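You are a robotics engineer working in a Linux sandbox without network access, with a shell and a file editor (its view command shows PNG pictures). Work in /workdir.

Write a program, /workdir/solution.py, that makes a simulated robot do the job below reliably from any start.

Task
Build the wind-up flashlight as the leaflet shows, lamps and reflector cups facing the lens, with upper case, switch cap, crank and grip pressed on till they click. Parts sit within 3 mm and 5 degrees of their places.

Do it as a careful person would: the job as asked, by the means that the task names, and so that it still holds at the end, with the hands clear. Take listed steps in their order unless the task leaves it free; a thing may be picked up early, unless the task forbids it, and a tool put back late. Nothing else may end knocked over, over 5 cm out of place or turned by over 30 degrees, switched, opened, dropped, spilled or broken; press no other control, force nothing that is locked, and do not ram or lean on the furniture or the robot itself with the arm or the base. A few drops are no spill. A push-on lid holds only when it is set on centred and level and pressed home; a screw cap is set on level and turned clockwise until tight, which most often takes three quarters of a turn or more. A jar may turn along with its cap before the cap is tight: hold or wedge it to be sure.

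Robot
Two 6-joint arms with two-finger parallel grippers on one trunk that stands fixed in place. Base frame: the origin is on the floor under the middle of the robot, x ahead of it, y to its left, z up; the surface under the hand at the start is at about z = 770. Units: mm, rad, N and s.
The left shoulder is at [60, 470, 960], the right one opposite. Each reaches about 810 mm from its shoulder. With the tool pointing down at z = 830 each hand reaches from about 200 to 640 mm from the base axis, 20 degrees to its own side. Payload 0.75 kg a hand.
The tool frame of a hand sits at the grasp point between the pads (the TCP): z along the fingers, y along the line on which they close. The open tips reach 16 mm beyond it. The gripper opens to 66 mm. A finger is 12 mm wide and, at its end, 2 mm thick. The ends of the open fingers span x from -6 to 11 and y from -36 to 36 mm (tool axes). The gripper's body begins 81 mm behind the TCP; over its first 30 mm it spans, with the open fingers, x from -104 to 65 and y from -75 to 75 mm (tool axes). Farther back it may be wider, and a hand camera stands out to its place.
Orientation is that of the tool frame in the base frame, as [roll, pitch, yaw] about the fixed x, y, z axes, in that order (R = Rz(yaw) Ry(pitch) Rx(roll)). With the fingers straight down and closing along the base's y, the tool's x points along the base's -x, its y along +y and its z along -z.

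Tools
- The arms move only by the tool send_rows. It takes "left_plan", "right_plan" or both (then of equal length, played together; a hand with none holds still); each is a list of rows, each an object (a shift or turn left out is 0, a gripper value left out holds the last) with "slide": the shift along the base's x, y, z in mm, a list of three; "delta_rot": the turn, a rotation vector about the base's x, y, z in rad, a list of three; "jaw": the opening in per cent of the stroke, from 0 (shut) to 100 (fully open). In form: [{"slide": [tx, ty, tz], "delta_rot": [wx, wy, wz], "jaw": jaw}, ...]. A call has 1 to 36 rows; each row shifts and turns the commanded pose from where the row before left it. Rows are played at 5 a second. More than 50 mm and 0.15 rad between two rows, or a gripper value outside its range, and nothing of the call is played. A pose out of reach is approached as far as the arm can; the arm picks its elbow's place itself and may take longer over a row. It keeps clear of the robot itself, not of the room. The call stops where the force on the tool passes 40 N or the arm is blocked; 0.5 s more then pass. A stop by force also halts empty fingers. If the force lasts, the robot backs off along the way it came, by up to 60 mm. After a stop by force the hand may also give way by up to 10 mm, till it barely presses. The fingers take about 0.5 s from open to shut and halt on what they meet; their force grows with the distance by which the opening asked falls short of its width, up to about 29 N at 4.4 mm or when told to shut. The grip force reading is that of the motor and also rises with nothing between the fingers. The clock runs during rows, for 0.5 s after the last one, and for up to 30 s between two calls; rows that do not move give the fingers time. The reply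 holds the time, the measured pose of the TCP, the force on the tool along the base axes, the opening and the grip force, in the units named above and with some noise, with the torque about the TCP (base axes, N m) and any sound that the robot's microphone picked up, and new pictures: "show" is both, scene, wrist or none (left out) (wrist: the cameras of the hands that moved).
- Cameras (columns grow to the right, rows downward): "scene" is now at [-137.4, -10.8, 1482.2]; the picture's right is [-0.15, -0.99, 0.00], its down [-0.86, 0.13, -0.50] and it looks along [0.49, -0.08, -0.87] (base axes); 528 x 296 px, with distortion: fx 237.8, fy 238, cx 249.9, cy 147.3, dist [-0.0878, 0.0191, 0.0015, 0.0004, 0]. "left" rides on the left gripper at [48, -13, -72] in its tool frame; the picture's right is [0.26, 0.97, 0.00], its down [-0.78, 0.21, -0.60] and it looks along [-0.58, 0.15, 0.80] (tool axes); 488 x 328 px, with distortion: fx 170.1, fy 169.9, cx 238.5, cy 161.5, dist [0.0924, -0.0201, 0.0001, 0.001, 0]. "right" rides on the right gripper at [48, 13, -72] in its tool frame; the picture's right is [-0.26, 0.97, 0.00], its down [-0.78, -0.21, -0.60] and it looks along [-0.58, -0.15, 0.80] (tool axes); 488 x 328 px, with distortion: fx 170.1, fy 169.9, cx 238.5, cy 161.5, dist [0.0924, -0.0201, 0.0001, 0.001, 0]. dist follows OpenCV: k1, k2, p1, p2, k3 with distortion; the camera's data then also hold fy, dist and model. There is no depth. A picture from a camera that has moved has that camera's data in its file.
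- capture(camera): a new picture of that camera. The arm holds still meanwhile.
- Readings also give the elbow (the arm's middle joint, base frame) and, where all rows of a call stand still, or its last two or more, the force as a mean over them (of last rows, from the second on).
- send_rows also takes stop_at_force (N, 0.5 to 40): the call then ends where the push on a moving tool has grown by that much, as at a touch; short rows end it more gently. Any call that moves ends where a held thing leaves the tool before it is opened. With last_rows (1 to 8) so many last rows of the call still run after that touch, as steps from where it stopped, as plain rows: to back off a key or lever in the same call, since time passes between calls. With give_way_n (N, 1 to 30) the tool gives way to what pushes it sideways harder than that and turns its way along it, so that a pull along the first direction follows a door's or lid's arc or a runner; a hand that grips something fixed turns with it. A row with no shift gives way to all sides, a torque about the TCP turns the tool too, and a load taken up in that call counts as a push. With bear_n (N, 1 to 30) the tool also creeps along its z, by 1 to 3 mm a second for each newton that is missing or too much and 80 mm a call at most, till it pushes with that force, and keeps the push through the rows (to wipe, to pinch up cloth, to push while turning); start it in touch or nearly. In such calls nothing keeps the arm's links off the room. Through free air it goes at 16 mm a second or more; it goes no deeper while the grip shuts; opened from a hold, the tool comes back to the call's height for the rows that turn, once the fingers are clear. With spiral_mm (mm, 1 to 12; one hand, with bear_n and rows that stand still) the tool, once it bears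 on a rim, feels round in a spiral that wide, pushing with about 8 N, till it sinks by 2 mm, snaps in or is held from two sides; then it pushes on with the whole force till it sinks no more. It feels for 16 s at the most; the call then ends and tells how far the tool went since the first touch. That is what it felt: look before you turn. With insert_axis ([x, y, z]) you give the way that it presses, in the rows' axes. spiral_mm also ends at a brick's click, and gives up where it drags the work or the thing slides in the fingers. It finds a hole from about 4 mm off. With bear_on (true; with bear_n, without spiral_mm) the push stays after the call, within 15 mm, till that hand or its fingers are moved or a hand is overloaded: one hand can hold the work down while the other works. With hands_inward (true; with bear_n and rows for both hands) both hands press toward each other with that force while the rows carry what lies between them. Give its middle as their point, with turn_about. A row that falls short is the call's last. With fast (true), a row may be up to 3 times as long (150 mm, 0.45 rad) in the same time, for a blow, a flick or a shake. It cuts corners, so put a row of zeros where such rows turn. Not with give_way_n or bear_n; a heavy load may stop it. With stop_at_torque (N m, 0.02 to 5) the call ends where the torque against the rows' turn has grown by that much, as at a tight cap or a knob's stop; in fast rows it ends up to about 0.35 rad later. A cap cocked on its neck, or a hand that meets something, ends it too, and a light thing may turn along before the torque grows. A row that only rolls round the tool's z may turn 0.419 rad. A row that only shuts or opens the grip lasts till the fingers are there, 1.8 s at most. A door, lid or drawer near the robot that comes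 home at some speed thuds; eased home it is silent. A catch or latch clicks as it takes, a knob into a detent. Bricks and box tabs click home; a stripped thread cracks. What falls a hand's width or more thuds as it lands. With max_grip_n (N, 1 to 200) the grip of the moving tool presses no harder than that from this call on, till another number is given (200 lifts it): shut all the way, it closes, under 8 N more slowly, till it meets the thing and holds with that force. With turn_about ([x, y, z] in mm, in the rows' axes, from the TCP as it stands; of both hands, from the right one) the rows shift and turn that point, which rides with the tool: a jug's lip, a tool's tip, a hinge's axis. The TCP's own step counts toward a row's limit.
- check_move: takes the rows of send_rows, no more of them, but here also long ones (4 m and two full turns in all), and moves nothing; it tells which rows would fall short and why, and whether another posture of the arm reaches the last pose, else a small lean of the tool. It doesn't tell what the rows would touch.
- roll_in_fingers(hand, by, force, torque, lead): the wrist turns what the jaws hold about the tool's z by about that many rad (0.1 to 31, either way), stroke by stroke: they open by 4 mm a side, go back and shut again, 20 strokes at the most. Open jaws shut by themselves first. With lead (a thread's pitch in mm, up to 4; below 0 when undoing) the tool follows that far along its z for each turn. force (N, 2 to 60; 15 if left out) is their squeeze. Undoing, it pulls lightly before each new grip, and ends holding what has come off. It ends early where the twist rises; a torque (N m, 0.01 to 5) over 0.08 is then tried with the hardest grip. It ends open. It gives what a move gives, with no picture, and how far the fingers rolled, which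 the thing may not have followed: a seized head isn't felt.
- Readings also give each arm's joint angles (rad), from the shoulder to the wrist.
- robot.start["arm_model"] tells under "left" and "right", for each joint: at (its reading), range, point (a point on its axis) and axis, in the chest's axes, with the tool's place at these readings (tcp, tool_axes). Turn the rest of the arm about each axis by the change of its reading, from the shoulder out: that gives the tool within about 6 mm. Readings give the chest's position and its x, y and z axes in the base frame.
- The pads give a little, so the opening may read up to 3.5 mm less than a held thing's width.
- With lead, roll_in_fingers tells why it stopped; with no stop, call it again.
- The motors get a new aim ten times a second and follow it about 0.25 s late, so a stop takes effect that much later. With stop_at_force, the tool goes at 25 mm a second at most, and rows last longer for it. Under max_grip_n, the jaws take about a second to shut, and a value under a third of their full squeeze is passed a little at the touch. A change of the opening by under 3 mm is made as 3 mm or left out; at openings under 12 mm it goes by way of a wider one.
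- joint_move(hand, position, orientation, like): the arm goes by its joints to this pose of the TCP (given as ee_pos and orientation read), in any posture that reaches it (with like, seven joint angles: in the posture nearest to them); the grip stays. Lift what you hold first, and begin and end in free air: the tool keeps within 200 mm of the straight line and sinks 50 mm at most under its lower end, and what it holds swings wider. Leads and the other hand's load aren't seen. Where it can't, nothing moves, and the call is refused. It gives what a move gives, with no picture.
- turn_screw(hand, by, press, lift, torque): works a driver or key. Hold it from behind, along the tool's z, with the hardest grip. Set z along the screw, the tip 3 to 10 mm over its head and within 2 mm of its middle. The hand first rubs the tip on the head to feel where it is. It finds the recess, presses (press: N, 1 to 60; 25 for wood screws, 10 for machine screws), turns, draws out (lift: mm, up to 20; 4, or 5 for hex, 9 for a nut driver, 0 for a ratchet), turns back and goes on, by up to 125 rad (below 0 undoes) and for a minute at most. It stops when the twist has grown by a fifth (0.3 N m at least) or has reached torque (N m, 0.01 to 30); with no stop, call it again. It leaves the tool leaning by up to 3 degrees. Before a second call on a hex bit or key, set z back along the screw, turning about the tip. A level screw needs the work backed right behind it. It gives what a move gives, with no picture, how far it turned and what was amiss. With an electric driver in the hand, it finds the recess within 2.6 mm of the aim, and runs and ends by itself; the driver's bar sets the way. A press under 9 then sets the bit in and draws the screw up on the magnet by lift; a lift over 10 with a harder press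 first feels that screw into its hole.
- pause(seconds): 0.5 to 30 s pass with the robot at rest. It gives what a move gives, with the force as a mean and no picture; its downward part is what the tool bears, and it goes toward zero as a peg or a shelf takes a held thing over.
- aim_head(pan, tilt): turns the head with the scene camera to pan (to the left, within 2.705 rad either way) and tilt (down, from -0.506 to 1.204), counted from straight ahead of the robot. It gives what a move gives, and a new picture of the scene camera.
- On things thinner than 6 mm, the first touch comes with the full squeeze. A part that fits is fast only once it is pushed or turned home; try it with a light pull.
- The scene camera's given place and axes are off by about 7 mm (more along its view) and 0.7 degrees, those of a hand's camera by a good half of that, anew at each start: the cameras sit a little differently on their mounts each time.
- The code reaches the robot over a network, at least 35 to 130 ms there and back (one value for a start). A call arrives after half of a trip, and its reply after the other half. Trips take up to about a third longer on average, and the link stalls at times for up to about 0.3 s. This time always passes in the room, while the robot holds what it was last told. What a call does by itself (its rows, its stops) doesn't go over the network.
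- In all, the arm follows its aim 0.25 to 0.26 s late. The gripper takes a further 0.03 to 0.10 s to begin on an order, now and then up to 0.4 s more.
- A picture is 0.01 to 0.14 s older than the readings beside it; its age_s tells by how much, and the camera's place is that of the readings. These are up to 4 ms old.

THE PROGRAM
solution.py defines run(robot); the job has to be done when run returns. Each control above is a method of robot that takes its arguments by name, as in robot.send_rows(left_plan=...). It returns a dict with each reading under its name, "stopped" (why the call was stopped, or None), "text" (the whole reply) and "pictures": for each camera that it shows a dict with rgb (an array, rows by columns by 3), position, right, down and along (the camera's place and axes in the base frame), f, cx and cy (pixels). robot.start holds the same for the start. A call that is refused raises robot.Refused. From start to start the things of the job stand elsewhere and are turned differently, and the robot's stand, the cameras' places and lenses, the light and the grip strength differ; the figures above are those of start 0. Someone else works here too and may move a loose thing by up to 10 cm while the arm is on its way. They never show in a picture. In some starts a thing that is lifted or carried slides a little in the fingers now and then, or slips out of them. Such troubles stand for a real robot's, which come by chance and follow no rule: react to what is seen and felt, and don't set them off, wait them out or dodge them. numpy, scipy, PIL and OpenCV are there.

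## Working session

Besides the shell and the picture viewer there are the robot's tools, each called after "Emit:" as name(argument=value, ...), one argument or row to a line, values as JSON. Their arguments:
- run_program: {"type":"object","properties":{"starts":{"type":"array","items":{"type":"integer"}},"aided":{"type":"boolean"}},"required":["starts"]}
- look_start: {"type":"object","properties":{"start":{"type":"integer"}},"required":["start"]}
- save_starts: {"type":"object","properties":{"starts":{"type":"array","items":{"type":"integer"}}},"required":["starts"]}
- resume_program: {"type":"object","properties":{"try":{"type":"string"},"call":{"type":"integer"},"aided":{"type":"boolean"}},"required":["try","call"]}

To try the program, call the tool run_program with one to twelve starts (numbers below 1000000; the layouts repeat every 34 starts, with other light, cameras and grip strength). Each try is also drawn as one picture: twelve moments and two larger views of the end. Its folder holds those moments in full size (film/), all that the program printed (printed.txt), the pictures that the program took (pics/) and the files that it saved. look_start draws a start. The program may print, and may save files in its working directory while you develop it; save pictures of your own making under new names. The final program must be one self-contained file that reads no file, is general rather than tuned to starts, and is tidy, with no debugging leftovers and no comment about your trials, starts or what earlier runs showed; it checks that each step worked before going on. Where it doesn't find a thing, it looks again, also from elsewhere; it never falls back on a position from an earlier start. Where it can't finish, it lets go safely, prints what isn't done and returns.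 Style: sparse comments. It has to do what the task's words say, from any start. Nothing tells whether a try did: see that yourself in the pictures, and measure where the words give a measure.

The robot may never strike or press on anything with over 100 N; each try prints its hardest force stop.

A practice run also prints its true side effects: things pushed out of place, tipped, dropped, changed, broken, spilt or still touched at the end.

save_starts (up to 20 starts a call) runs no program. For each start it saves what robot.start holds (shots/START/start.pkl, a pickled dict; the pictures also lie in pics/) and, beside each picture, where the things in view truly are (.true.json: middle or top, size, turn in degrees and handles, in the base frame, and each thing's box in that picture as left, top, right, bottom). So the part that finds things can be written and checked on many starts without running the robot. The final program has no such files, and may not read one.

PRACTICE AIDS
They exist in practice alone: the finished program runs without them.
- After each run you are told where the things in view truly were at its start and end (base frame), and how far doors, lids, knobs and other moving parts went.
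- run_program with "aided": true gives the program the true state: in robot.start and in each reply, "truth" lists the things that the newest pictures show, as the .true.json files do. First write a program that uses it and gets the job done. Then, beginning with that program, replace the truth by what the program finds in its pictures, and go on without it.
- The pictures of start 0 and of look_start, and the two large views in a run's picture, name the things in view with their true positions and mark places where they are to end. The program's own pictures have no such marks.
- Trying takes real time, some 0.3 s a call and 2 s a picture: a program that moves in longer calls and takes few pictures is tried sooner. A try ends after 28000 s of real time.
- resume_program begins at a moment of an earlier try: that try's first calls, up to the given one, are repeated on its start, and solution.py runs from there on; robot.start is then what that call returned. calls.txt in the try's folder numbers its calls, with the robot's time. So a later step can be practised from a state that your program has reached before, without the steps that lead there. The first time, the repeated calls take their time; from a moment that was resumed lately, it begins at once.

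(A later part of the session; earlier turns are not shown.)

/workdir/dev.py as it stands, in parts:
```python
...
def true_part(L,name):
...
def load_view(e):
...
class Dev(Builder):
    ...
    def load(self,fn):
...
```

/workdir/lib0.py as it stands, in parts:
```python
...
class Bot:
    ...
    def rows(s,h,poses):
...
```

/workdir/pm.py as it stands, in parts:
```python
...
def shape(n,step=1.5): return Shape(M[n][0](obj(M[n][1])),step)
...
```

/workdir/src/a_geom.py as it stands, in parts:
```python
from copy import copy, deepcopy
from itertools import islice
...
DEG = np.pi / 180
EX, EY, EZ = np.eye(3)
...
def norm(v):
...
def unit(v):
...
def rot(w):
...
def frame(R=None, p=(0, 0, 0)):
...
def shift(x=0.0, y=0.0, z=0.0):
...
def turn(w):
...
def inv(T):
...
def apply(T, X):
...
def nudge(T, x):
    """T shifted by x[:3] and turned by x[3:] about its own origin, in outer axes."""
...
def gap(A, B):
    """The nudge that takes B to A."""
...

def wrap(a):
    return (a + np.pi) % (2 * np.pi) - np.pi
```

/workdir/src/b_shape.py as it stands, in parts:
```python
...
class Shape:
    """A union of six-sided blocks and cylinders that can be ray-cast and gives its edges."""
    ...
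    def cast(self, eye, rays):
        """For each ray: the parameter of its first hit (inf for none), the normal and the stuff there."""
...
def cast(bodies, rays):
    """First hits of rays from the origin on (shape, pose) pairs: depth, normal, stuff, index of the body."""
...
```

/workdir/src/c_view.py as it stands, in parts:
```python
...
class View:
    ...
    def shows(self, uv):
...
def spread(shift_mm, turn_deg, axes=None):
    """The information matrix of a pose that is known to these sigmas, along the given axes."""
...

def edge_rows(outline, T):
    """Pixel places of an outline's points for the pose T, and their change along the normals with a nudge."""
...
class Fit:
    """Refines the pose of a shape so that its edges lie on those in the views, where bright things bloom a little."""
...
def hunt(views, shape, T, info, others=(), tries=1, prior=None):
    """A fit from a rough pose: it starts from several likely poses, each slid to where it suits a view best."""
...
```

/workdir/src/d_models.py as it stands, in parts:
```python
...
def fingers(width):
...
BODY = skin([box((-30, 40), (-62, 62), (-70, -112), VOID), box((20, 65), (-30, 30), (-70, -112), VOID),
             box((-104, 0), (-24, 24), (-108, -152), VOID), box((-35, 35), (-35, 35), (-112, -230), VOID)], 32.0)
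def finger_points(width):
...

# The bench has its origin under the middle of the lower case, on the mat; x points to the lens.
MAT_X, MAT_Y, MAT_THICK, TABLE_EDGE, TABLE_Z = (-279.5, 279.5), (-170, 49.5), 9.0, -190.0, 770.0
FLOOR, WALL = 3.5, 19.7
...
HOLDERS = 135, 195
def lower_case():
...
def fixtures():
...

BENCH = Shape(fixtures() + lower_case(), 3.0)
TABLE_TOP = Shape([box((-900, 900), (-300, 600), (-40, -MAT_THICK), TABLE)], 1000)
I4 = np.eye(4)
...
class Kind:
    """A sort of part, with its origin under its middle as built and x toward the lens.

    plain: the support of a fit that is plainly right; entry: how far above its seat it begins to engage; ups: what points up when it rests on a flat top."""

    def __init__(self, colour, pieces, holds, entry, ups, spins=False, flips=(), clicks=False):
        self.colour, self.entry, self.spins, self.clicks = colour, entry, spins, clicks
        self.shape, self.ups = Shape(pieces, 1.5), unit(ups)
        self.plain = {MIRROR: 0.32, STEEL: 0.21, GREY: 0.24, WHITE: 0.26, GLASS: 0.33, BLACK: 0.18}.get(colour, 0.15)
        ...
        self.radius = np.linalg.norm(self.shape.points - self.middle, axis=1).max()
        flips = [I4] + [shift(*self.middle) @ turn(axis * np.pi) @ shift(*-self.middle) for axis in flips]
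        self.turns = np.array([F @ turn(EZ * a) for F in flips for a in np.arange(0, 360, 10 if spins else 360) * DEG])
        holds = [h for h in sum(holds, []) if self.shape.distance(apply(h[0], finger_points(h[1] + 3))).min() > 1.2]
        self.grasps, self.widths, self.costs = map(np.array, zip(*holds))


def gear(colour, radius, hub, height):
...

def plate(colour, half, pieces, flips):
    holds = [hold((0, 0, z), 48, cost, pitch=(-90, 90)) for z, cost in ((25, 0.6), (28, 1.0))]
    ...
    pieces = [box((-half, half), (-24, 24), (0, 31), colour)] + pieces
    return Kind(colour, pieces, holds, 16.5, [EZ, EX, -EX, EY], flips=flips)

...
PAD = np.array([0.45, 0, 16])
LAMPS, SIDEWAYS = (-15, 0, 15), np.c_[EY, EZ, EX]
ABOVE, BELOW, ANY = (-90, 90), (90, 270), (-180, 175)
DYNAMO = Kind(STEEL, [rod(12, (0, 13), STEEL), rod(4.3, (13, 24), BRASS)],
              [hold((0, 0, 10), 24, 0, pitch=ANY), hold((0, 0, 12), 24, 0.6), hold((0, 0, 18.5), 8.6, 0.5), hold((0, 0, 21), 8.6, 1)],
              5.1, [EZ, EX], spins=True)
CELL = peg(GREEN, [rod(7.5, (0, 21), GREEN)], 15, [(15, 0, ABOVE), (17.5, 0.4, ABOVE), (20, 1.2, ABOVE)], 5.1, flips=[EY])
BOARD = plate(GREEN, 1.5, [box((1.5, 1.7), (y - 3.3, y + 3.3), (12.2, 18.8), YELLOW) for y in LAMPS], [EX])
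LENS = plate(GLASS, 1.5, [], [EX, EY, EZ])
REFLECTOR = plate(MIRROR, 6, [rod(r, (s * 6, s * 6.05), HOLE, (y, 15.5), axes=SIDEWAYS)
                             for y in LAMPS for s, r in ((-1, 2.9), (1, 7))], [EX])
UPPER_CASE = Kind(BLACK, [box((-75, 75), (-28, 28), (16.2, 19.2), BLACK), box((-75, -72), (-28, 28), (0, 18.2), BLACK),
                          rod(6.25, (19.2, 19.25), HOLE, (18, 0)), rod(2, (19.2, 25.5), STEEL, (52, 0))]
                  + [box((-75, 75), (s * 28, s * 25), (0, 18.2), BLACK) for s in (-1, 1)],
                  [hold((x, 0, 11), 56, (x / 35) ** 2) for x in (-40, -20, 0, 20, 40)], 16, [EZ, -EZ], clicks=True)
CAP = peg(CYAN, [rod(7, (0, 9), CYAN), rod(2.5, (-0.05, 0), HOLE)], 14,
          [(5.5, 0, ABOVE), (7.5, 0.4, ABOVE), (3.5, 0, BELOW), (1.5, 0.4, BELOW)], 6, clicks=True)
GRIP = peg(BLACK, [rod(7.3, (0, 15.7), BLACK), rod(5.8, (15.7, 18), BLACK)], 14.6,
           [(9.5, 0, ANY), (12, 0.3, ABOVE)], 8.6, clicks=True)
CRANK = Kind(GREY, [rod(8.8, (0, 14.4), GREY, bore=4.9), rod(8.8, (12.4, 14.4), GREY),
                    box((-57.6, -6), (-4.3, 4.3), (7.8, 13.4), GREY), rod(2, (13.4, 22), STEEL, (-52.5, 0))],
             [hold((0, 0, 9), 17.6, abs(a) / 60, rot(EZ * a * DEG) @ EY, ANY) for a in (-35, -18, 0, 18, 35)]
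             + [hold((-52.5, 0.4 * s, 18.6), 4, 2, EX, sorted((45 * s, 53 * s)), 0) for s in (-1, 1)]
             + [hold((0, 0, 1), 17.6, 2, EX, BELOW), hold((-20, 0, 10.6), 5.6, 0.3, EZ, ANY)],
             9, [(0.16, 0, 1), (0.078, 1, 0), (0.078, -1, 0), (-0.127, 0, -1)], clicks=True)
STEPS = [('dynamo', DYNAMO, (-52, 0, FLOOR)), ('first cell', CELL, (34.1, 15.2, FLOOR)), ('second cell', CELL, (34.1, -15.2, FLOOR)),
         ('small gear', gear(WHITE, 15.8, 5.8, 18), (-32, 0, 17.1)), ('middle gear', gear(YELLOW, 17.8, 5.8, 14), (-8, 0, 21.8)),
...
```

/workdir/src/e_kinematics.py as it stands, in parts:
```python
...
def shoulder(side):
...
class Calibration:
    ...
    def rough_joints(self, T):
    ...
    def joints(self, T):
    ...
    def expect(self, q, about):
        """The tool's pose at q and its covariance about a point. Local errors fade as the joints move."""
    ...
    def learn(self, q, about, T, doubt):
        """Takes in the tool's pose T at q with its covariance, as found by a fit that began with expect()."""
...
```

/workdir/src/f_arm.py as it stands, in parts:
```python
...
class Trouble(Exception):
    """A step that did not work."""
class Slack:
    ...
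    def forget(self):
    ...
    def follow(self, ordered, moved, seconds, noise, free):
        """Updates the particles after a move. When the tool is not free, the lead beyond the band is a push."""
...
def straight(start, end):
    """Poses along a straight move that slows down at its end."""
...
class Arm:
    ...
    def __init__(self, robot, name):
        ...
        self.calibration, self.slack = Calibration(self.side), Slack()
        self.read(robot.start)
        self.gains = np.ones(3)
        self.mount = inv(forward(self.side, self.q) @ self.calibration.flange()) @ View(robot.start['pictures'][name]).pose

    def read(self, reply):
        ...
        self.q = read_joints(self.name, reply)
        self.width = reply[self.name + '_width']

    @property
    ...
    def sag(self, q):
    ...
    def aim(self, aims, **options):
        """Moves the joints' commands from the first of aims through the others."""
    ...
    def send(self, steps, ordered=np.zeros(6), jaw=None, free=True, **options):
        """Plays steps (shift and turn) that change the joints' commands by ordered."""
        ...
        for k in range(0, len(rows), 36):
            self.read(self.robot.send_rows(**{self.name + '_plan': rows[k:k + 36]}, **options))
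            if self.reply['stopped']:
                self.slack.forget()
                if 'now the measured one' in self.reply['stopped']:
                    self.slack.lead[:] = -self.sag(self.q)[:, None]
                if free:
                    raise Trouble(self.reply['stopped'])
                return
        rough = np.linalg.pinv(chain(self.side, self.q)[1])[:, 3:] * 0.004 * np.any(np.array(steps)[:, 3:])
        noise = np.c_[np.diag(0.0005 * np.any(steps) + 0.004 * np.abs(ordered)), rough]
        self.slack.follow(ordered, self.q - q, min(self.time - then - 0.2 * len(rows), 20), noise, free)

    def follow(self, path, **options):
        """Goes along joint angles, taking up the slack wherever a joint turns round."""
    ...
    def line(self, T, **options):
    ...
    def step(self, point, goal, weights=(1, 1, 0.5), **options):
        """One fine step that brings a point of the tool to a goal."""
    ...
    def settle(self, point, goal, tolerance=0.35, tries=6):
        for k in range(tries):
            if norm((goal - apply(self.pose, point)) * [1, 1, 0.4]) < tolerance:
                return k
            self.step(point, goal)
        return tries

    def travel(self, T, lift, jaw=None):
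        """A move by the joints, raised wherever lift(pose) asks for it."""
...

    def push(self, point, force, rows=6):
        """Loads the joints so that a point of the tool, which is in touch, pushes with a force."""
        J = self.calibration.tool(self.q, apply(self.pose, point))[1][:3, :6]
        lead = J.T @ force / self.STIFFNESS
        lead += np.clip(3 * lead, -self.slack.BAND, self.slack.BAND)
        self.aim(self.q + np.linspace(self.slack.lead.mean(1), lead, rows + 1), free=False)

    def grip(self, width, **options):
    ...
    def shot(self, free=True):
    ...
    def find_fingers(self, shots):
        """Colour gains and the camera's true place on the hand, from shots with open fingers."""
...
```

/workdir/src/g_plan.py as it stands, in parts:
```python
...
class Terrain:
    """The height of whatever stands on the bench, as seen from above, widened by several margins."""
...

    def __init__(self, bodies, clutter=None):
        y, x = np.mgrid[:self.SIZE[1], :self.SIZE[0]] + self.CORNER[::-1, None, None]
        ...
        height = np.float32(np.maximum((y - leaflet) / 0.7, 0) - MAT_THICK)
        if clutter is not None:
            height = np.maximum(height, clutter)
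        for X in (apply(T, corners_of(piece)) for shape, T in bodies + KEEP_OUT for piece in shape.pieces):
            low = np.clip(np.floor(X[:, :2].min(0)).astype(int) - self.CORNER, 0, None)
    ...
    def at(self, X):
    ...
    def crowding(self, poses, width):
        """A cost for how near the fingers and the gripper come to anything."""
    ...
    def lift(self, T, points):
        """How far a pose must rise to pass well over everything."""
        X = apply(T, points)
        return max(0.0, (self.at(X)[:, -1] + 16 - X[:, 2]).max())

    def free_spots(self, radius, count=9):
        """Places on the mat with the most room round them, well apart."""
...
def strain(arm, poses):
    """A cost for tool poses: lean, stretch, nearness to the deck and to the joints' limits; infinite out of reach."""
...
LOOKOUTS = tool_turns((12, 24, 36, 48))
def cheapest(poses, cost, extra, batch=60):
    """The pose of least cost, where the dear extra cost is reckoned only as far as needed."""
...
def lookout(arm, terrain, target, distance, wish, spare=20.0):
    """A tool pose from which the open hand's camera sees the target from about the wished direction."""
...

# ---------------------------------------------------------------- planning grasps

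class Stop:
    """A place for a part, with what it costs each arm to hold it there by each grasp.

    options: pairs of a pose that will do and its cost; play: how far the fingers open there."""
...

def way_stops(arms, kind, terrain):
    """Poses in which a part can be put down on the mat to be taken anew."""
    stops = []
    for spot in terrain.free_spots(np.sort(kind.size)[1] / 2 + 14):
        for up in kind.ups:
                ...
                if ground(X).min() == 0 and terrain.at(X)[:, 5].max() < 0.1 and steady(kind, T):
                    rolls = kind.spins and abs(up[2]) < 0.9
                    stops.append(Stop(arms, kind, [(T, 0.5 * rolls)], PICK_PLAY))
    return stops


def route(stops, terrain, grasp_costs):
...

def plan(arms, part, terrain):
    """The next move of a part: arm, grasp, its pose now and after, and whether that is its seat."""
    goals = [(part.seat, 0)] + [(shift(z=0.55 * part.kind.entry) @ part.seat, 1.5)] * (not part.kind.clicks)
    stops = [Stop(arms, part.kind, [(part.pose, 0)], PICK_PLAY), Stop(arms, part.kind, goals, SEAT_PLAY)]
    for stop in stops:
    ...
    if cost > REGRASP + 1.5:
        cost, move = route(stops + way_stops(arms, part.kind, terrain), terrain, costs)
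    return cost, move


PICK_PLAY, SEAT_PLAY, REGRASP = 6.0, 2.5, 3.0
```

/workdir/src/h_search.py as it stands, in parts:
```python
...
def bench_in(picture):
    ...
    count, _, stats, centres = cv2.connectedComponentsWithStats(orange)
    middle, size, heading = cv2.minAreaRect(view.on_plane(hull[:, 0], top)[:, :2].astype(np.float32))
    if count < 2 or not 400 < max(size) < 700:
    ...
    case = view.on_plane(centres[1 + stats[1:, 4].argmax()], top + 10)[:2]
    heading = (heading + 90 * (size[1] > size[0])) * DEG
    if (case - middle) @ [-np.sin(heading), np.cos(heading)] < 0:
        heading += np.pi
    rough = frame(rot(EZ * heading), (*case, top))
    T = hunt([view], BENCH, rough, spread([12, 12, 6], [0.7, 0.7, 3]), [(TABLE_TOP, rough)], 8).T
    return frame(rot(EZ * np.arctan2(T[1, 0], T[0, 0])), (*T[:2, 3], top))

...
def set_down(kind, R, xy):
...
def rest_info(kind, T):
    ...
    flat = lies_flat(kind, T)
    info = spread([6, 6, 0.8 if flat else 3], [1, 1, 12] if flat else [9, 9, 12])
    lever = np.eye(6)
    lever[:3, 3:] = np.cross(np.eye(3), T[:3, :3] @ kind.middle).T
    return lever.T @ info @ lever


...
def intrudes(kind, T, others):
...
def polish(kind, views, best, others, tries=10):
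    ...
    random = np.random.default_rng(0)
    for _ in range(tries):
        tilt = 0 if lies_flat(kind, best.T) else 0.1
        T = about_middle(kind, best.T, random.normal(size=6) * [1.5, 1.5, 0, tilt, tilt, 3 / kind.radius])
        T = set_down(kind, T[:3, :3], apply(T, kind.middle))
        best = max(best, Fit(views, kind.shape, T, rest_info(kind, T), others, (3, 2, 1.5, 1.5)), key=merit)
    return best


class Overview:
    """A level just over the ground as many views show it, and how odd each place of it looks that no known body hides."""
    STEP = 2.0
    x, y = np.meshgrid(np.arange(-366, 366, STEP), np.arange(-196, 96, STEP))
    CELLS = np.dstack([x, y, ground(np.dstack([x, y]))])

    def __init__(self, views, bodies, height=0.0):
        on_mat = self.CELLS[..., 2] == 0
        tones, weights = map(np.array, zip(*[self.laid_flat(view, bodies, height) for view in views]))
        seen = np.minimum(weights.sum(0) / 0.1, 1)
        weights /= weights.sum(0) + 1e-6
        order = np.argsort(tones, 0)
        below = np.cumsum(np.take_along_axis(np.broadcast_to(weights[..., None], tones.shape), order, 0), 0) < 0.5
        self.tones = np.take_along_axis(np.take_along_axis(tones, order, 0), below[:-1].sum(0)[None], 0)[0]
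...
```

View /workdir/v/a.png

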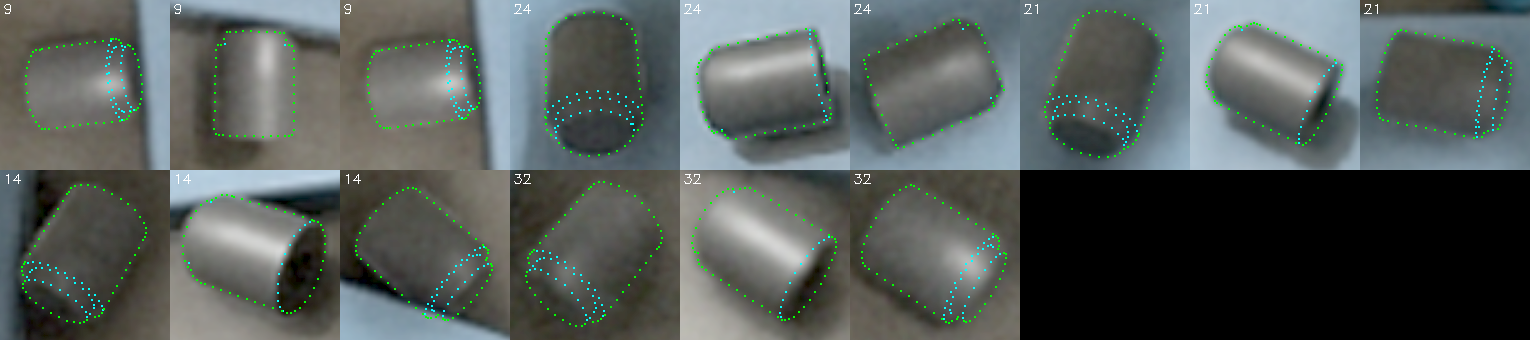

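```bash
cd /workdir; cat > t38.py <<'E'
from dev import *
def marks(f):
    m=np.concatenate([np.isin(o.inner,(HOLE,YELLOW))|np.isin(o.outer,(HOLE,YELLOW)) for o in f.outlines])
    return '%.0f[%d:%.0f]'%(100*f.support,m.sum(),100*f.hits[m].mean() if m.any() else 0)
CAP2=peg(CYAN,[rod(7,(0,9),CYAN),rod(2.8,(-0.05,0),HOLE)],14,[(5.5,0,ABOVE)],6)
for n,k,ax in (('switch cap',CAP,EX),('switch cap',CAP2,EX),('lamp board',BOARD,EZ),('reflector',REFLECTOR,EZ)):
  out=[]
  for s in [9,24,21,14,32]:
    D=pickle.load(open(f'runs/018_start{s}/log.pkl','rb')); c,t=true_part(s,n); V=[load_view(e) for e in D['close'][n]]; O=[(BENCH,I4),(TABLE_TOP,I4)]
    f0=locate(k,V,c,O,5); F=[]
    for fl in 0,1:
        T=f0.T@shift(*k.middle)@turn(ax*np.pi*fl)@shift(*-k.middle)
        F.append(Fit(V,k.shape,T,rest_info(k,T),O,(2,1.5)))
    out.append('t%d z%.0f x%.0f '%(t['tilt'],f0.T[2,2],f0.T[0,0])+'/'.join(map(marks,F)))
  print(n,' | '.join(out))
E
OMP_NUM_THREADS=1 python t38.py
```

```text
switch cap t180 z-1 x-1 26[78:21]/31[0:0] | t0 z1 x1 60[0:0]/23[78:5] | t0 z1 x1 31[0:0]/12[78:6] | t0 z1 x1 61[0:0]/21[78:8] | t180 z-1 x-1 28[78:28]/29[0:0]
switch cap t180 z-1 x-1 29[78:28]/31[0:0] | t0 z1 x1 60[0:0]/22[78:4] | t0 z1 x1 30[0:0]/12[78:5] | t0 z1 x1 61[0:0]/22[78:8] | t180 z-1 x-1 29[78:32]/29[0:0]
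lamp board t0 z1 x1 27[162:16]/24[83:3] | t0 z1 x1 31[162:20]/27[82:3] | t0 z1 x1 30[163:19]/26[92:3] | t0 z1 x1 33[163:23]/30[88:4] | t0 z1 x1 24[162:18]/23[81:4]
reflector t0 z1 x-1 47[326:52]/24[418:14] | t0 z1 x0 53[328:58]/27[414:17] | t0 z1 x1 53[434:60]/26[336:16] | t90 z0 x-0 57[234:71]/10[540:3] | t15 z1 x1 42[438:50]/23[336:13]
```

```bash
cd /workdir; grep -rhE -o ".{0,200}out of reach.{0,300}" runs/*/printed.txt runs/*/calls.txt | cut -c1-520 | sort | uniq | head -5; grep -rhE -o "stopped.{0,300}" runs/*/printed.txt runs/*/calls.txt | sed -E 's/[0-9.-]+/N/g' | sort | uniq -c | sort -rn | head -12 | cut -c1-420; head -5 runs/029_start0/calls.txt | cut -c1-300; grep -h "heard" runs/*/printed.txt | grep -o "heard.*" | sort | uniq -c
```

```text
   push 10 0.4,-1.4,21.2 w13.9 F-0,-0,2 right hand out of reach, approached as far as the arm can: row 1 (row 1: the arm would meet the robot's body; 
   push 14 0.5,-1.4,21.0 w13.9 F-0,1,1 right hand out of reach, approached as far as the arm can: row 1 (row 1: the arm would meet the robot's body; 
   push 18 0.6,-1.5,20.8 w13.9 F0,0,1 right hand out of reach, approached as far as the arm can: row 1 (row 1: the arm would meet the robot's body; 
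   push 22 0.7,-1.5,20.7 w13.9 F-0,0,1 right hand out of reach, approached as far as the arm can: row 1 (row 1: the arm would meet the robot's body; 
   push 26 0.8,-1.5,20.6 w13.9 F-0,-0,1 right hand out of reach, approached as far as the arm can: row 1 (row 1: the arm would meet the robot's body; 
      3 stopped in row N (right hand): it sank and bears again, or is held from two sides; the commanded pose is now t
      3 stopped in row N (left hand): it sank and bears again, or is held from two sides; the commanded pose is now th
      2 stopped in row N (left hand): it sank and bears again, or is held from two sides; the commanded pose is now the measured one left joints allow a turn about the tool's z of: [N, N] | the left tool went since the first touch: [N, N, N] | stopped in row N (left hand): it sank and bears again, 
      1 stopped'])
      1 stopped': None, 'text': "right hand would fall short: row N, N, N, N, N, N, N, N, N, N, N, N, N, N, N, N, N (row N: the arm would meet the robot's body; short by N mm and N rad; no clear posture reaches the last pose from here; it does with the tool turned by [N, N, N] rad abo
      1 stopped': <class 'NoneType'>, 'text': <class 'str'>, 'time': <class 'float'>, 'left_ee_pos': <class 'list'>, 'left_orientation': <class 'list'>, 'left_contact_force': <class 'list'>, 'left_mean force': <class 'list'>, 'left_moment': <class 'list'>, 'left_width': <class 'float'>, 'left_grasp_force': <class 
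      1 stopped', 'text', 'taken', 'pictures'])
      1 stopped in row N (right hand): the force on the tool passed its limit at N N (the readings are from after the stop); the commanded pose is now the measured one
      1 stopped in row N (right hand): the force on the tool passed its limit at N N (the readings are from after the
      1 stopped in row N (right hand): it sank and bears again, or is held from two sides; the commanded pose is now the measured one
      1 stopped in row N (left hand): it sank and bears again, or is held from two sides; the commanded pose is now the measured one left joints allow a turn about the tool's z of: [N, N] | the left tool went since the first touch: [N, N, N] | stopped in row N (left hand): it sank and bears again,
1 2.0 s send_rows
2 5.8 s send_rows
3 7.0 s aim_head
4 10.7 s send_rows
5 11.4 s send_rows
      8 heard: snap
```

```bash
cd /workdir; cat > solution.py <<'E'
def run(robot):
    def show(tag,r): print(tag,[round(x) for x in r['right_ee_pos']],r['stopped'],'|',[l for l in r['text'].split('\n') if not l.startswith(('left','right_','time','chest','head','right joints'))])
    show('out',robot.send_rows(right_plan=[dict(slide=[40,0,0])]*8))
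    show('still',robot.send_rows(right_plan=[dict()]))
    show('back40',robot.send_rows(right_plan=[dict(slide=[-40,0,0])]))
    show('back40',robot.send_rows(right_plan=[dict(slide=[-40,0,0])]))
    show('out',robot.send_rows(right_plan=[dict(slide=[40,0,0])]*4))
    r=robot.send_rows(right_plan=[dict()])
    show('jm',robot.joint_move(hand='right',position=[r['right_ee_pos'][0]-30,*r['right_ee_pos'][1:]],orientation=r['right_orientation'],like=r['right_joint angles']))
    show('back40',robot.send_rows(right_plan=[dict(slide=[-40,0,0])]))
E
```

```text
(no output)
```

Emit:
run_program(
  starts=[0],
  aided=true,
)

```text
start 0: the program ran to its end; ended at 8 s after 8 calls; force stops 0; side effects: none; picture: runs/031_start0/film.png
truly, at the start (base frame, mm): dynamo middle [303.0, 185.0, 791.0], turned 111.0 degrees; storage cell middle [359.0, 199.0, 789.0], turned 135.0 degrees; storage cell middle [383.0, 251.0, 789.0], turned -106.0 degrees; small gear middle [444.0, 388.0, 779.0], turned -43.0 degrees; middle gear middle [345.0, 366.0, 781.0], turned 5.0 degrees; drive gear middle [274.0, 279.0, 792.0], turned -115.0 degrees; lamp board middle [420.0, -65.0, 794.0], turned -90.0 degrees; triple reflector middle [496.0, -178.0, 776.0], turned 14.0 degrees; front lens middle [420.0, -125.0, 794.0], turned -90.0 degrees; upper case middle [310.0, 70.0, 792.0], turned -90.0 degrees; switch cap middle [267.0, -205.0, 783.0], turned -155.0 degrees; winding crank middle [259.0, -77.0, 786.0], turned 79.0 degrees; crank grip middle [323.0, -48.0, 786.0], turned 54.0 degrees; dead battery middle [298.0, 480.0, 798.0], turned 147.0 degrees; new white battery middle [262.0, 480.0, 798.0], turned 147.0 degrees; flashlight leaflet middle [602.0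, 180.0, 903.0], turned -91.0 degrees
truly, at the end (base frame, mm): dynamo middle [303.0, 185.0, 791.0], turned 111.0 degrees; storage cell middle [359.0, 199.0, 789.0], turned 135.0 degrees; storage cell middle [383.0, 251.0, 789.0], turned -106.0 degrees; small gear middle [444.0, 388.0, 779.0], turned -43.0 degrees; middle gear middle [345.0, 366.0, 781.0], turned 5.0 degrees; drive gear middle [274.0, 279.0, 792.0], turned -115.0 degrees; lamp board middle [420.0, -65.0, 794.0], turned -90.0 degrees; triple reflector middle [496.0, -178.0, 776.0], turned 14.0 degrees; front lens middle [420.0, -125.0, 794.0], turned -90.0 degrees; upper case middle [310.0, 70.0, 792.0], turned -90.0 degrees; switch cap middle [267.0, -205.0, 783.0], turned -155.0 degrees; winding crank middle [259.0, -77.0, 786.0], turned 79.0 degrees; crank grip middle [323.0, -48.0, 786.0], turned 54.0 degrees; dead battery middle [298.0, 480.0, 798.0], turned 147.0 degrees; new white battery middle [262.0, 480.0, 798.0], turned 147.0 degrees; assembly board middle [360.0, 70.0, 779.0], turned -90.0 degrees
out [382, -62, 1064] None | ['right hand out of reach, approached as far as the arm can: row 3 (row 3: the arm is stretched; short by 21.0 mm and 0.0 rad)']
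still [382, -62, 1065] None | []
back40 [342, -58, 1062] None | []
back40 [300, -58, 1061] None | []
out [378, -61, 1066] None | ['right hand out of reach, approached as far as the arm can: row 3 (row 3: the arm is stretched; short by 40.0 mm and 0.0 rad)']
jm [351, -58, 1052] None | []
back40 [309, -57, 1053] None | []
```

```bash
cd /workdir; cp -r src src_ctx6; python - <<'E'
import re
def sub(fn,*pairs):
    s=open(fn).read()
    for a,b in pairs:
        assert a in s,(fn,a)
        s=s.replace(a,b)
    open(fn,'w').write(s)
sub('src/d_models.py',
("BENCH = Shape(fixtures() + lower_case(), 3.0)\n","FIXTURES, BENCH = Shape(fixtures(), 3.0), Shape(fixtures() + lower_case(), 3.0)\n"),
('''    plain: the support of a fit that is plainly right; entry: how far above its seat it begins to engage; ups: what points up when it rests on a flat top."""

    def __init__(self, colour, pieces, holds, entry, ups, spins=False, flips=(), clicks=False):
        self.colour, self.entry, self.spins, self.clicks = colour, entry, spins, clicks
''','''    entry: how far above its seat it begins to engage; give: how far its seat yields to a push;
    ups: what points up when it rests on a flat top; flips: axes of half turns that make no difference;
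    wrong: the axis of a half turn that looks much the same but is wrong; plain: the support of a sure fit."""

    def __init__(self, colour, pieces, holds, entry, ups, spins=False, flips=(), wrong=None, clicks=False, give=0.0):
        self.colour, self.entry, self.spins, self.wrong, self.clicks, self.give = colour, entry, spins, wrong, clicks, give
'''),
("""        flips = [I4] + [shift(*self.middle) @ turn(axis * np.pi) @ shift(*-self.middle) for axis in flips]
""","""        self.top = EZ * (100 - self.shape.cast(np.array([0, 2.0, 100]), -EZ[None])[0][0])
        flips = [I4] + [self.half_turn(axis) for axis in flips]
"""),
("""        self.grasps, self.widths, self.costs = map(np.array, zip(*holds))
""","""        self.grasps, self.widths, self.costs = (np.array([h[k] for h in holds]) for k in range(3))

    def half_turn(self, axis):
        return shift(*self.middle) @ turn(axis * np.pi) @ shift(*-self.middle)
"""),
("def plate(colour, half, pieces, flips):","def plate(colour, half, pieces, **more):"),
("[EZ, EX, -EX, EY], flips=flips)","[EZ, EX, -EX, EY], **more)"),
("YELLOW) for y in LAMPS], [EX])","YELLOW) for y in LAMPS], flips=[EX], wrong=EZ)"),
("LENS = plate(GLASS, 1.5, [], [EX, EY, EZ])","LENS = plate(GLASS, 1.5, [], flips=[EX, EY, EZ])"),
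("((-1, 2.9), (1, 7))], [EX])","((-1, 2.9), (1, 7))], flips=[EX], wrong=EZ)\nLOWER_CASE = Kind(ORANGE, lower_case(), [], 0, [EZ])"),
("16, [EZ, -EZ], clicks=True)","16, [EZ, -EZ], wrong=EZ, clicks=True)"),
("rod(2.5, (-0.05, 0), HOLE)","rod(2.8, (-0.05, 0), HOLE)"),
("(1.5, 0.4, BELOW)], 6, clicks=True)","(1.5, 0.4, BELOW)], 6.2, wrong=EX, clicks=True)"),
("(12, 0.3, ABOVE)], 8.6, clicks=True)","(12, 0.3, ABOVE)], 8.6, wrong=EX, clicks=True, give=4.5)"),
)
s=open('src/d_models.py').read()
s=s[:s.index('STEPS = [')]+'''
# The leaflet's steps: each part, and its place on the part that bears it.
STEPS = [('dynamo', DYNAMO, 'lower case', (-52, 0, FLOOR)),
         ('first cell', CELL, 'lower case', (34.1, 15.2, FLOOR)),
         ('second cell', CELL, 'lower case', (34.1, -15.2, FLOOR)),
         ('small gear', gear(WHITE, 15.8, 5.8, 18), 'lower case', (-32, 0, 17.1)),
         ('middle gear', gear(YELLOW, 17.8, 5.8, 14), 'lower case', (-8, 0, 21.8)),
         ('drive gear', gear(RED, 19.6, 4.5, 25.5), 'lower case', (18.1, 0, 26.3)),
         ('lamp board', BOARD, 'lower case', (50.3, 0, FLOOR)),
         ('reflector', REFLECTOR, 'lower case', (60.8, 0, FLOOR)),
         ('lens', LENS, 'lower case', (71.25, 0, FLOOR)),
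         ('upper case', UPPER_CASE, 'lower case', (0, 0, 20)),
         ('switch cap', CAP, 'upper case', (52, 0, 19.3)),
         ('crank', CRANK, 'drive gear', (0, 0, 17)),
         ('grip', GRIP, 'crank', (-52.5, 0, 13.7))]
EASIEST_TO_TELL = ['upper case', 'drive gear', 'middle gear', 'first cell', 'second cell', 'switch cap', 'small gear',
                   'lamp board', 'crank', 'grip', 'dynamo', 'lens', 'reflector']
'''
open('src/d_models.py','w').write(s)

sub('src/f_arm.py',
("""        self.read(robot.start)
        self.gains = np.ones(3)
""","""        self.gains, self.snaps = np.ones(3), 0
        self.read(robot.start)
"""),
("""        self.width = reply[self.name + '_width']
""","""        self.width, self.force = reply[self.name + '_width'], reply[self.name + '_contact_force'][2]
        self.snaps += any(line.startswith('heard') and 'snap' in line for line in reply['text'].splitlines())
"""),
("""            self.read(self.robot.send_rows(**{self.name + '_plan': rows[k:k + 36]}, **options))
            if self.reply['stopped']:
                self.slack.forget()
                if 'now the measured one' in self.reply['stopped']:
                    self.slack.lead[:] = -self.sag(self.q)[:, None]
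                if free:
                    raise Trouble(self.reply['stopped'])
                return
""","""            try:
                self.read(self.robot.send_rows(**{self.name + '_plan': rows[k:k + 36]}, **options))
            except self.robot.Refused as refusal:
                raise Trouble(refusal)
            stopped = self.reply['stopped']
            if stopped or 'out of reach' in self.reply['text']:
                self.slack.forget()
                if stopped and 'now the measured one' in stopped:
                    self.slack.lead[:] = -self.sag(self.q)[:, None]
                if stopped and free:
                    raise Trouble(stopped)
                return
"""),
("""        for k in range(tries):
            if norm((goal - apply(self.pose, point)) * [1, 1, 0.4]) < tolerance:
                return k
            self.step(point, goal)
        return tries
""","""        for _ in range(tries):
            if norm((goal - apply(self.pose, point)) * [1, 1, 0.4]) < tolerance:
                return
            self.step(point, goal)
        if norm((goal - apply(self.pose, point)) * [1, 1, 0.4]) > 2.5:
            raise Trouble('the hand does not get there')

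    def lower(self, point, goal, depth):
        \"\"\"Lowers a point of the tool over a goal until it is down to depth or blocked; returns its height.\"\"\"
        heights, stalls = [apply(self.pose, point)[2] - goal[2]], 0
        while heights[-1] > depth + 0.4 and stalls < 2 and self.force < 12 and len(heights) < 25:
            self.step(point, goal + EZ * max(heights[-1] - 2.2, depth - 0.6), free=False)
            heights.append(apply(self.pose, point)[2] - goal[2])
            stalls = stalls + 1 if heights[-2] - heights[-1] < 0.3 else 0
        return heights[-1]

    def rise(self, height):
        start = apply(self.pose, PAD)
        for z in np.linspace(0, 1, int(height / 5) + 2)[1:] ** 1.3 * height:
            self.step(PAD, start + EZ * z, free=z > 4)
"""),
("""    def push(self, point, force, rows=6):
        \"\"\"Loads the joints so that a point of the tool, which is in touch, pushes with a force.\"\"\"
        J = self.calibration.tool(self.q, apply(self.pose, point))[1][:3, :6]
        lead = J.T @ force / self.STIFFNESS
        lead += np.clip(3 * lead, -self.slack.BAND, self.slack.BAND)
        self.aim(self.q + np.linspace(self.slack.lead.mean(1), lead, rows + 1), free=False)
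""","""    def lead_to(self, lead):
        self.aim(self.q + np.r_[np.linspace(self.slack.lead.mean(1), lead, 4), [lead] * 2], free=False)

    def bear(self, point, force):
        \"\"\"Loads the joints so that a point of the tool, which is in touch, pushes down with a force.\"\"\"
        upward = self.calibration.tool(self.q, apply(self.pose, point))[1][2, :6]
        self.lead_to(self.slack.lead.mean(1) - upward * np.clip(force - self.force, -20, 6) / self.STIFFNESS)

    def push(self, point, limit, floor):
        \"\"\"Pushes down ever harder, up to a snap, a force or a height, and eases off again.\"\"\"
        snaps = self.snaps
        for force in np.minimum(np.arange(5, limit + 8, 3.5), limit):
            self.bear(point, force)
            if self.snaps > snaps or self.reply['stopped'] or apply(self.pose, point)[2] < floor:
                break
        for _ in range(5):
            if self.force > 5:
                self.bear(point, self.force / 2)

    def feel_round(self):
        self.send(np.zeros((2, 6)), free=False, bear_n=4, spiral_mm=3, insert_axis=[0, 0, -1])
        self.slack.lead[:] = 0
"""))

sub('src/g_plan.py',
("""    def __init__(self, bodies, clutter=None):""","""    def __init__(self, bodies):"""),
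("""        if clutter is not None:
            height = np.maximum(height, clutter)
""",""),
("""        return max(0.0, (self.at(X)[:, -1] + 16 - X[:, 2]).max())""","""        return max(0.0, (np.maximum(self.at(X)[:, -1], 28) + 16 - X[:, 2]).max())"""),
('''"""How far a pose must rise to pass well over everything."""''','''"""How far a pose must rise to pass well over everything, parts that were moved unseen too."""'''),
("""def way_stops(arms, kind, terrain):
    \"\"\"Poses in which a part can be put down on the mat to be taken anew.\"\"\"
    stops = []
""","""def resting_places(kind, terrain):
    \"\"\"Poses in which a part can be put down on the mat, with their costs.\"\"\"
    places = []
"""),
("""                    rolls = kind.spins and abs(up[2]) < 0.9
                    stops.append(Stop(arms, kind, [(T, 0.5 * rolls)], PICK_PLAY))
    return stops
""","""                    places.append((T, 0.5 * (kind.spins and abs(up[2]) < 0.9)))
    return places


def seats(part):
    \"\"\"Where to let a part go, with the costs: one that does not click may slide down the last bit by itself.\"\"\"
    return [(part.seat, 0)] + [(shift(z=0.55 * part.kind.entry) @ part.seat, 1.5)] * (not part.kind.clicks)


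def best_place(arm, kind, H, options, terrain, width):
    \"\"\"The best of the poses on offer for a part that sits at H in the hand, or None.\"\"\"
    poses = np.vstack([T @ kind.turns for T, _ in options]) @ inv(H)
    cost = strain(arm, poses) + (poses[:, 2, 1] / 0.15) ** 2 + np.repeat([extra for _, extra in options], len(kind.turns))
    cost += 0.3 * np.abs(arm.calibration.rough_joints(poses)[0] - arm.q).max(1)
    tool = cheapest(poses, cost, lambda T: terrain.crowding(T, width))[0]
    return None if tool is None else tool @ H
"""),
("""def plan(arms, part, terrain):
    \"\"\"The next move of a part: arm, grasp, its pose now and after, and whether that is its seat.\"\"\"
    goals = [(part.seat, 0)] + [(shift(z=0.55 * part.kind.entry) @ part.seat, 1.5)] * (not part.kind.clicks)
""","""def plan(arms, part, goals, terrain):
    \"\"\"The next move of a part to one of goals, or None: arm, grasp, its pose now and after, and whether that is the goal.\"\"\"
"""),
("""        cost, move = route(stops + way_stops(arms, part.kind, terrain), terrain, costs)
    return cost, move


PICK_PLAY, SEAT_PLAY, REGRASP = 6.0, 2.5, 3.0
""","""        stops += [Stop(arms, part.kind, [place], PICK_PLAY) for place in resting_places(part.kind, terrain)]
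        move = route(stops, terrain, costs)[1]
    return move


def plan_stroke(arms, crank, angles, terrain):
    \"\"\"An arm, a grasp on the hub and the crank's level poses for as much of one of the turns as one grasp allows.\"\"\"
    kind, options = crank.kind, []
    grasps = np.flatnonzero((kind.widths > 17) & (kind.grasps[:, 2, 2] < -0.5))
    start = frame(rot(EZ * heading(crank.pose)), crank.seat[:3, 3])
    for whole in angles:
        for count in range(1, 2 + int(abs(whole) / 0.7)):
            path = np.array([start @ turn(EZ * a) for a in np.linspace(0, whole / count, 3 + int(abs(whole / count) / 0.2))])
            poses = np.r_[[crank.pose], path][None] @ kind.grasps[grasps, None]
            for k, arm in enumerate(arms):
                jump = np.abs(np.diff(arm.calibration.rough_joints(poses)[0], axis=1)).max((1, 2))
                costs = np.where(jump < 0.7, strain(arm, poses).max(1), np.inf) + (kind.costs + crank.dislike[k])[grasps] + 2 * count
                options += [(cost, k, g, path) for cost, g in zip(costs, grasps) if cost < np.inf]
    for _, k, g, path in sorted(options, key=lambda option: option[0])[:300]:
        if terrain.crowding(np.r_[[crank.pose], path] @ kind.grasps[g], kind.widths[g] + PICK_PLAY).max() < 2:
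            return k, g, path
    raise Trouble('there is no room to turn the crank')
"""),
("# ---------------------------------------------------------------- planning grasps\n","# ---------------------------------------------------------------- planning grasps\n\nPICK_PLAY, SEAT_PLAY, REGRASP = 6.0, 2.5, 3.0\n\n"))

sub('src/a_geom.py',("def wrap(a):","def heading(T):\n    return np.arctan2(T[1, 0], T[0, 0])\n\n\ndef wrap(a):"))
sub('src/h_search.py',
("middle, size, heading = cv2","middle, size, yaw = cv2"),
("""    heading = (heading + 90 * (size[1] > size[0])) * DEG
    if (case - middle) @ [-np.sin(heading), np.cos(heading)] < 0:
        heading += np.pi
    rough = frame(rot(EZ * heading), (*case, top))""","""    yaw = (yaw + 90 * (size[1] > size[0])) * DEG
    if (case - middle) @ [-np.sin(yaw), np.cos(yaw)] < 0:
        yaw += np.pi
    rough = frame(rot(EZ * yaw), (*case, top))"""),
("rot(EZ * np.arctan2(T[1, 0], T[0, 0]))","rot(EZ * heading(T))"),
("""    info = spread([6, 6, 0.8 if flat else 3], [1, 1, 12] if flat else [9, 9, 12])
    lever = np.eye(6)
    lever[:3, 3:] = np.cross(np.eye(3), T[:3, :3] @ kind.middle).T
    return lever.T @ info @ lever
""","""    return about(spread([6, 6, 0.8 if flat else 3], [1, 1, 12] if flat else [9, 9, 12]), T[:3, :3] @ kind.middle)
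"""),
("class Overview:",'''def conviction(fit):
    """A fit's support, weighed by how well the holes and lamps show where it puts them."""
    if not fit.outlines:
        return 1e-6
    marked = np.concatenate([np.isin([o.inner, o.outer], (HOLE, YELLOW)).any(0) for o in fit.outlines])
    return fit.support * (fit.hits[marked].mean() / 0.12 if marked.sum() > 20 else 1) + 1e-6


def right_way_round(kind, views, T, others):
    """The better of the fits of a resting part as it seems to lie and turned round, and how many times better it is."""
    fits = [polish(kind, views, Fit(views, kind.shape, S, rest_info(kind, S), others, (3, 2, 1.5)), others, 4)
            for S in (T, T @ kind.half_turn(kind.wrong))]
    worse, better = sorted(fits, key=conviction)
    return better, conviction(better) / conviction(worse)


class Overview:'''))
sub('src/c_view.py',("def edge_rows(outline, T):",'''def about(info, point):
    """Information on a pose about a point, told about an origin from which the point lies so."""
    lever = np.eye(6)
    lever[:3, 3:] = np.cross(np.eye(3), point).T
    return lever.T @ info @ lever


def edge_rows(outline, T):'''))
E
cat > src/i_job.py <<'E'


# ---------------------------------------------------------------- keeping track of the bench

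class Missing(Exception):
    """Something that cannot be found; the job ends."""


class Part:
    def __init__(self, name, kind, host=None, place=(0, 0, 0)):
        self.name, self.kind, self.host, self.place = name, kind, host, shift(*place)
        self.pose, self.built, self.snapped = None, False, False
        self.dislike = np.zeros((2, len(kind.grasps)))

    @property
    def centre(self):
        return apply(self.pose, self.kind.middle)

    @property
    def seat(self):
        T = self.host.pose @ self.place
        return shift(*T[:3, 3]) if self.host.kind.spins else T

    def misplacement(self):
        """How far the part is beside its seat and above it, and by how many degrees it is turned."""
        D = inv(self.seat) @ self.pose @ self.kind.turns
        off, axes = apply(D[0], self.kind.middle) - self.kind.middle, [2] if self.kind.spins else [0, 1, 2]
        return norm(off[:2]), off[2], np.arccos(np.clip(D[:, axes, axes].min(1).max(), -1, 1)) / DEG

    def sits(self):
        beside, above, turned = self.misplacement()
        return np.hypot(beside, above) < 2.3 and turned < 5

    def is_engaged(self):
        beside, above, turned = self.misplacement()
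        return beside < 5 and above < self.kind.entry - 1 and turned < 16

    def is_on_case(self):
        return self.pose is not None and (np.abs(self.centre[:2]) < [78, 30]).all()


def kit():
    """The parts by name, as far as the leaflet and the fixtures tell where they are."""
    parts = {'lower case': Part('lower case', LOWER_CASE)}
    for name, kind, host, place in STEPS:
        parts[name] = Part(name, kind, parts[host], place)
    for name, x in zip(('lower case', 'lamp board', 'lens'), (0, *HOLDERS)):
        parts[name].pose = shift(x)
    return parts


# Where each arm looks on its side of the bench, and from which direction.
SURVEY = [(30, -30, (0, -0.5, 1)), (20, 0, (0.7, 0, 1)), (60, 0, (-0.4, -0.5, 1)), (60, -130, (0.3, 0.3, 1)),
          (200, -130, (0, -0.3, 1)), (310, -110, (-0.3, 0, 1)), (290, 20, (0, -0.4, 1)), (230, 65, (-0.2, -0.3, 1)),
          (150, 30, (0.4, -0.3, 1))]


class Workshop:
    """The robot at its bench: it keeps track of the arms, the cameras and the parts."""

    def __init__(self, robot):
        self.robot, self.kit = robot, kit()
        self.arms = [Arm(robot, name) for name in ('left', 'right')]
        self.parts = [self.kit[step[0]] for step in STEPS]
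        self.active, self.views, self.random = None, [], np.random.default_rng(0)

    def bodies(self, *but):
        return [(p.kind.shape, p.pose) for p in self.parts if p.pose is not None and p not in but]

    def scenery(self, *but):
        return [(FIXTURES if self.kit['lower case'] in but else BENCH, I4), (TABLE_TOP, I4)] + self.bodies(*but)

    def terrain(self, *but):
        return Terrain([(BENCH, I4)] + self.bodies(*but))

    def go(self, arm, T, jaw, terrain, load=np.zeros((0, 3)), spare=0):
        points = np.vstack([finger_points(max(arm.width, jaw or 0))[::7], BODY, load])
        for _ in range(2):
            arm.travel(T, lambda S: terrain.lift(shift(z=-spare) @ S, points) if terrain else 0, jaw)
            if norm(gap(T, arm.pose) * [1, 1, 1, 200, 200, 200]) < 30:
                return
        raise Trouble(f'the {arm.name} arm does not get there')

    def park(self, arm):
        T = arm.calibration.room @ frame(DOWN, (300, -430 * arm.side, 1000))
        self.go(arm, T, 66, self.terrain() if arm.calibration.room is not I4 else None)

    def use(self, arm):
        if self.active not in (None, arm):
            self.park(self.active)
        self.active = arm

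    def find_bench(self):
        for arm in self.arms:
            self.park(arm)
        for pan, tilt in (0, 1.0), (0, 0.85), (0.25, 0.95), (-0.25, 0.95):
            bench = bench_in(self.robot.aim_head(pan=pan, tilt=tilt)['pictures']['scene'])
            if bench is not None:
                for arm in self.arms:
                    arm.calibration.room = inv(bench)
                return
        raise Missing('the lower case was not found')

    def place_view(self, arm, shot, tries=2, learn=True, held=()):
        """The view of a shot, placed by the bench that it shows, and how well that fits; it also calibrates the arm."""
        origin = np.zeros(3)
        T, doubt = arm.calibration.expect(shot[1], origin)
        view = arm.view(*shot)
        view.bodies += [(shape, inv(arm.mount) @ H) for shape, H in held]
        fit = hunt([view], BENCH, I4, np.linalg.inv(doubt), self.scenery()[1:], tries)
        if fit.score > 0.15:
            view.pose = inv(fit.T) @ view.pose
            if learn:
                arm.calibration.learn(shot[1], origin, inv(fit.T) @ T, np.linalg.inv(fit.info))
        return view, fit.score

    def look(self, arm, held=(), free=True):
        return self.place_view(arm, arm.shot(free), held=held)[0]

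    def survey_shots(self, arm, vary=0.0):
        self.use(arm)
        terrain, shots, mirror = self.terrain(), [], np.array([arm.side, 1, 1])
        for x, y, wish in SURVEY:
            target, wish = np.array([[x, y, 0], wish]) * mirror + self.random.normal(size=(2, 3)) * [[20, 20, 0], [0.3, 0.3, 0]] * vary
            T = lookout(arm, terrain, target, 205, wish, 60)[0]
            if T is not None:
                with suppress(Trouble):
                    self.go(arm, T, 66, terrain, spare=45)
                    shots.append(arm.shot())
        return shots

    def calibrate(self, arm):
        """Surveys the arm's side of the bench and learns the arm's errors from it; returns the views."""
        blank = arm.calibration
        for vary in 0, 1, 1:
            shots, results = self.survey_shots(arm, vary), []
            arm.find_fingers(shots)
            for first in range(3):
                arm.calibration = deepcopy(blank)
                order = shots[first:3] + shots[:first] + shots[3:]
                scores = [self.place_view(arm, shot, (32, 12, 8, 4)[min(k, 3)])[1] for k, shot in enumerate(order)]
                results.append((np.mean(scores[:4]), arm.calibration))
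                if results[-1][0] > 0.36:
                    break
            score, arm.calibration = max(results, key=lambda r: r[0])
            if score > 0.2:
                return [self.place_view(arm, shot, learn=False)[0] for shot in shots]
            arm.calibration = blank
        raise Missing(f'the {arm.name} camera does not find the bench')

    def survey(self):
        return [self.place_view(arm, shot)[0] for arm in self.arms for shot in self.survey_shots(arm, 1)]

    def take_stock(self, views):
        """Checks where the loose parts are thought to be, and looks for those that are not there."""
        loose = [self.kit[name] for name in EASIEST_TO_TELL if not self.kit[name].built]
        for part in loose:
            nearest = [] if part.pose is None else nearest_views(views, part.centre, 3)
            if nearest and self.fit(part, nearest, 2, 3).support < 0.55 * part.kind.plain:
                part.pose = None
        for part in loose:
            if part.pose is None:
                fit = find(part.kind, views, self.bodies())
                part.pose = fit and fit.T

    def close_views(self, centre, bearings=(0, 100, -100, 180, 50, -50), distance=140):
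        """Three views of a place from different sides."""
        terrain, views, eyes = self.terrain(), [], []
        first = self.active if abs(centre[0]) < 80 else self.arms[int(centre[0] > 0)]
        for arm in sorted(self.arms, key=lambda arm: arm is not first):
            home = unit((apply(arm.calibration.room, shoulder(arm.side)) - centre) * [1, 1, 0])
            for bearing in bearings:
                T = lookout(arm, terrain, centre, distance, rot(EZ * bearing * DEG) @ home * 0.75 + EZ, 25)[0]
                if T is None or any(norm((T @ arm.mount)[:3, 3] - eye) < 40 for eye in eyes):
                    continue
                self.use(arm)
                eyes.append((T @ arm.mount)[:3, 3])
                with suppress(Trouble):
                    self.go(arm, T, 66, terrain)
                    views.append(self.look(arm))
                if len(views) == 3:
                    break
            if len(views) > 1:
                self.views = views
                return views
        raise Trouble('the place cannot be seen')

    def fit(self, part, views, mm, degrees, tries=1):
        """A fit of a part near where it is thought to be."""
        info = about(spread(mm, degrees), part.pose[:3, :3] @ part.kind.middle)
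        return hunt(views, part.kind.shape, part.pose, info, self.scenery(part), tries)

    def refit_host(self, part, views):
        """The lower case is loose in its jig, and what is on it has play."""
        host = part.host
        tilt = 25 / host.kind.radius * (1 + (host.kind is CRANK))
        fit = hunt(views, host.kind.shape, host.pose, spread([0.6, 0.6, 0.25], [tilt, tilt, 2 * tilt]), self.scenery(host))
        if fit.support > 0.4 * host.kind.plain:
            host.pose = fit.T

    def track(self, part, views):
        """Fits a part that is on the case; whether it shows."""
        self.refit_host(part, views)
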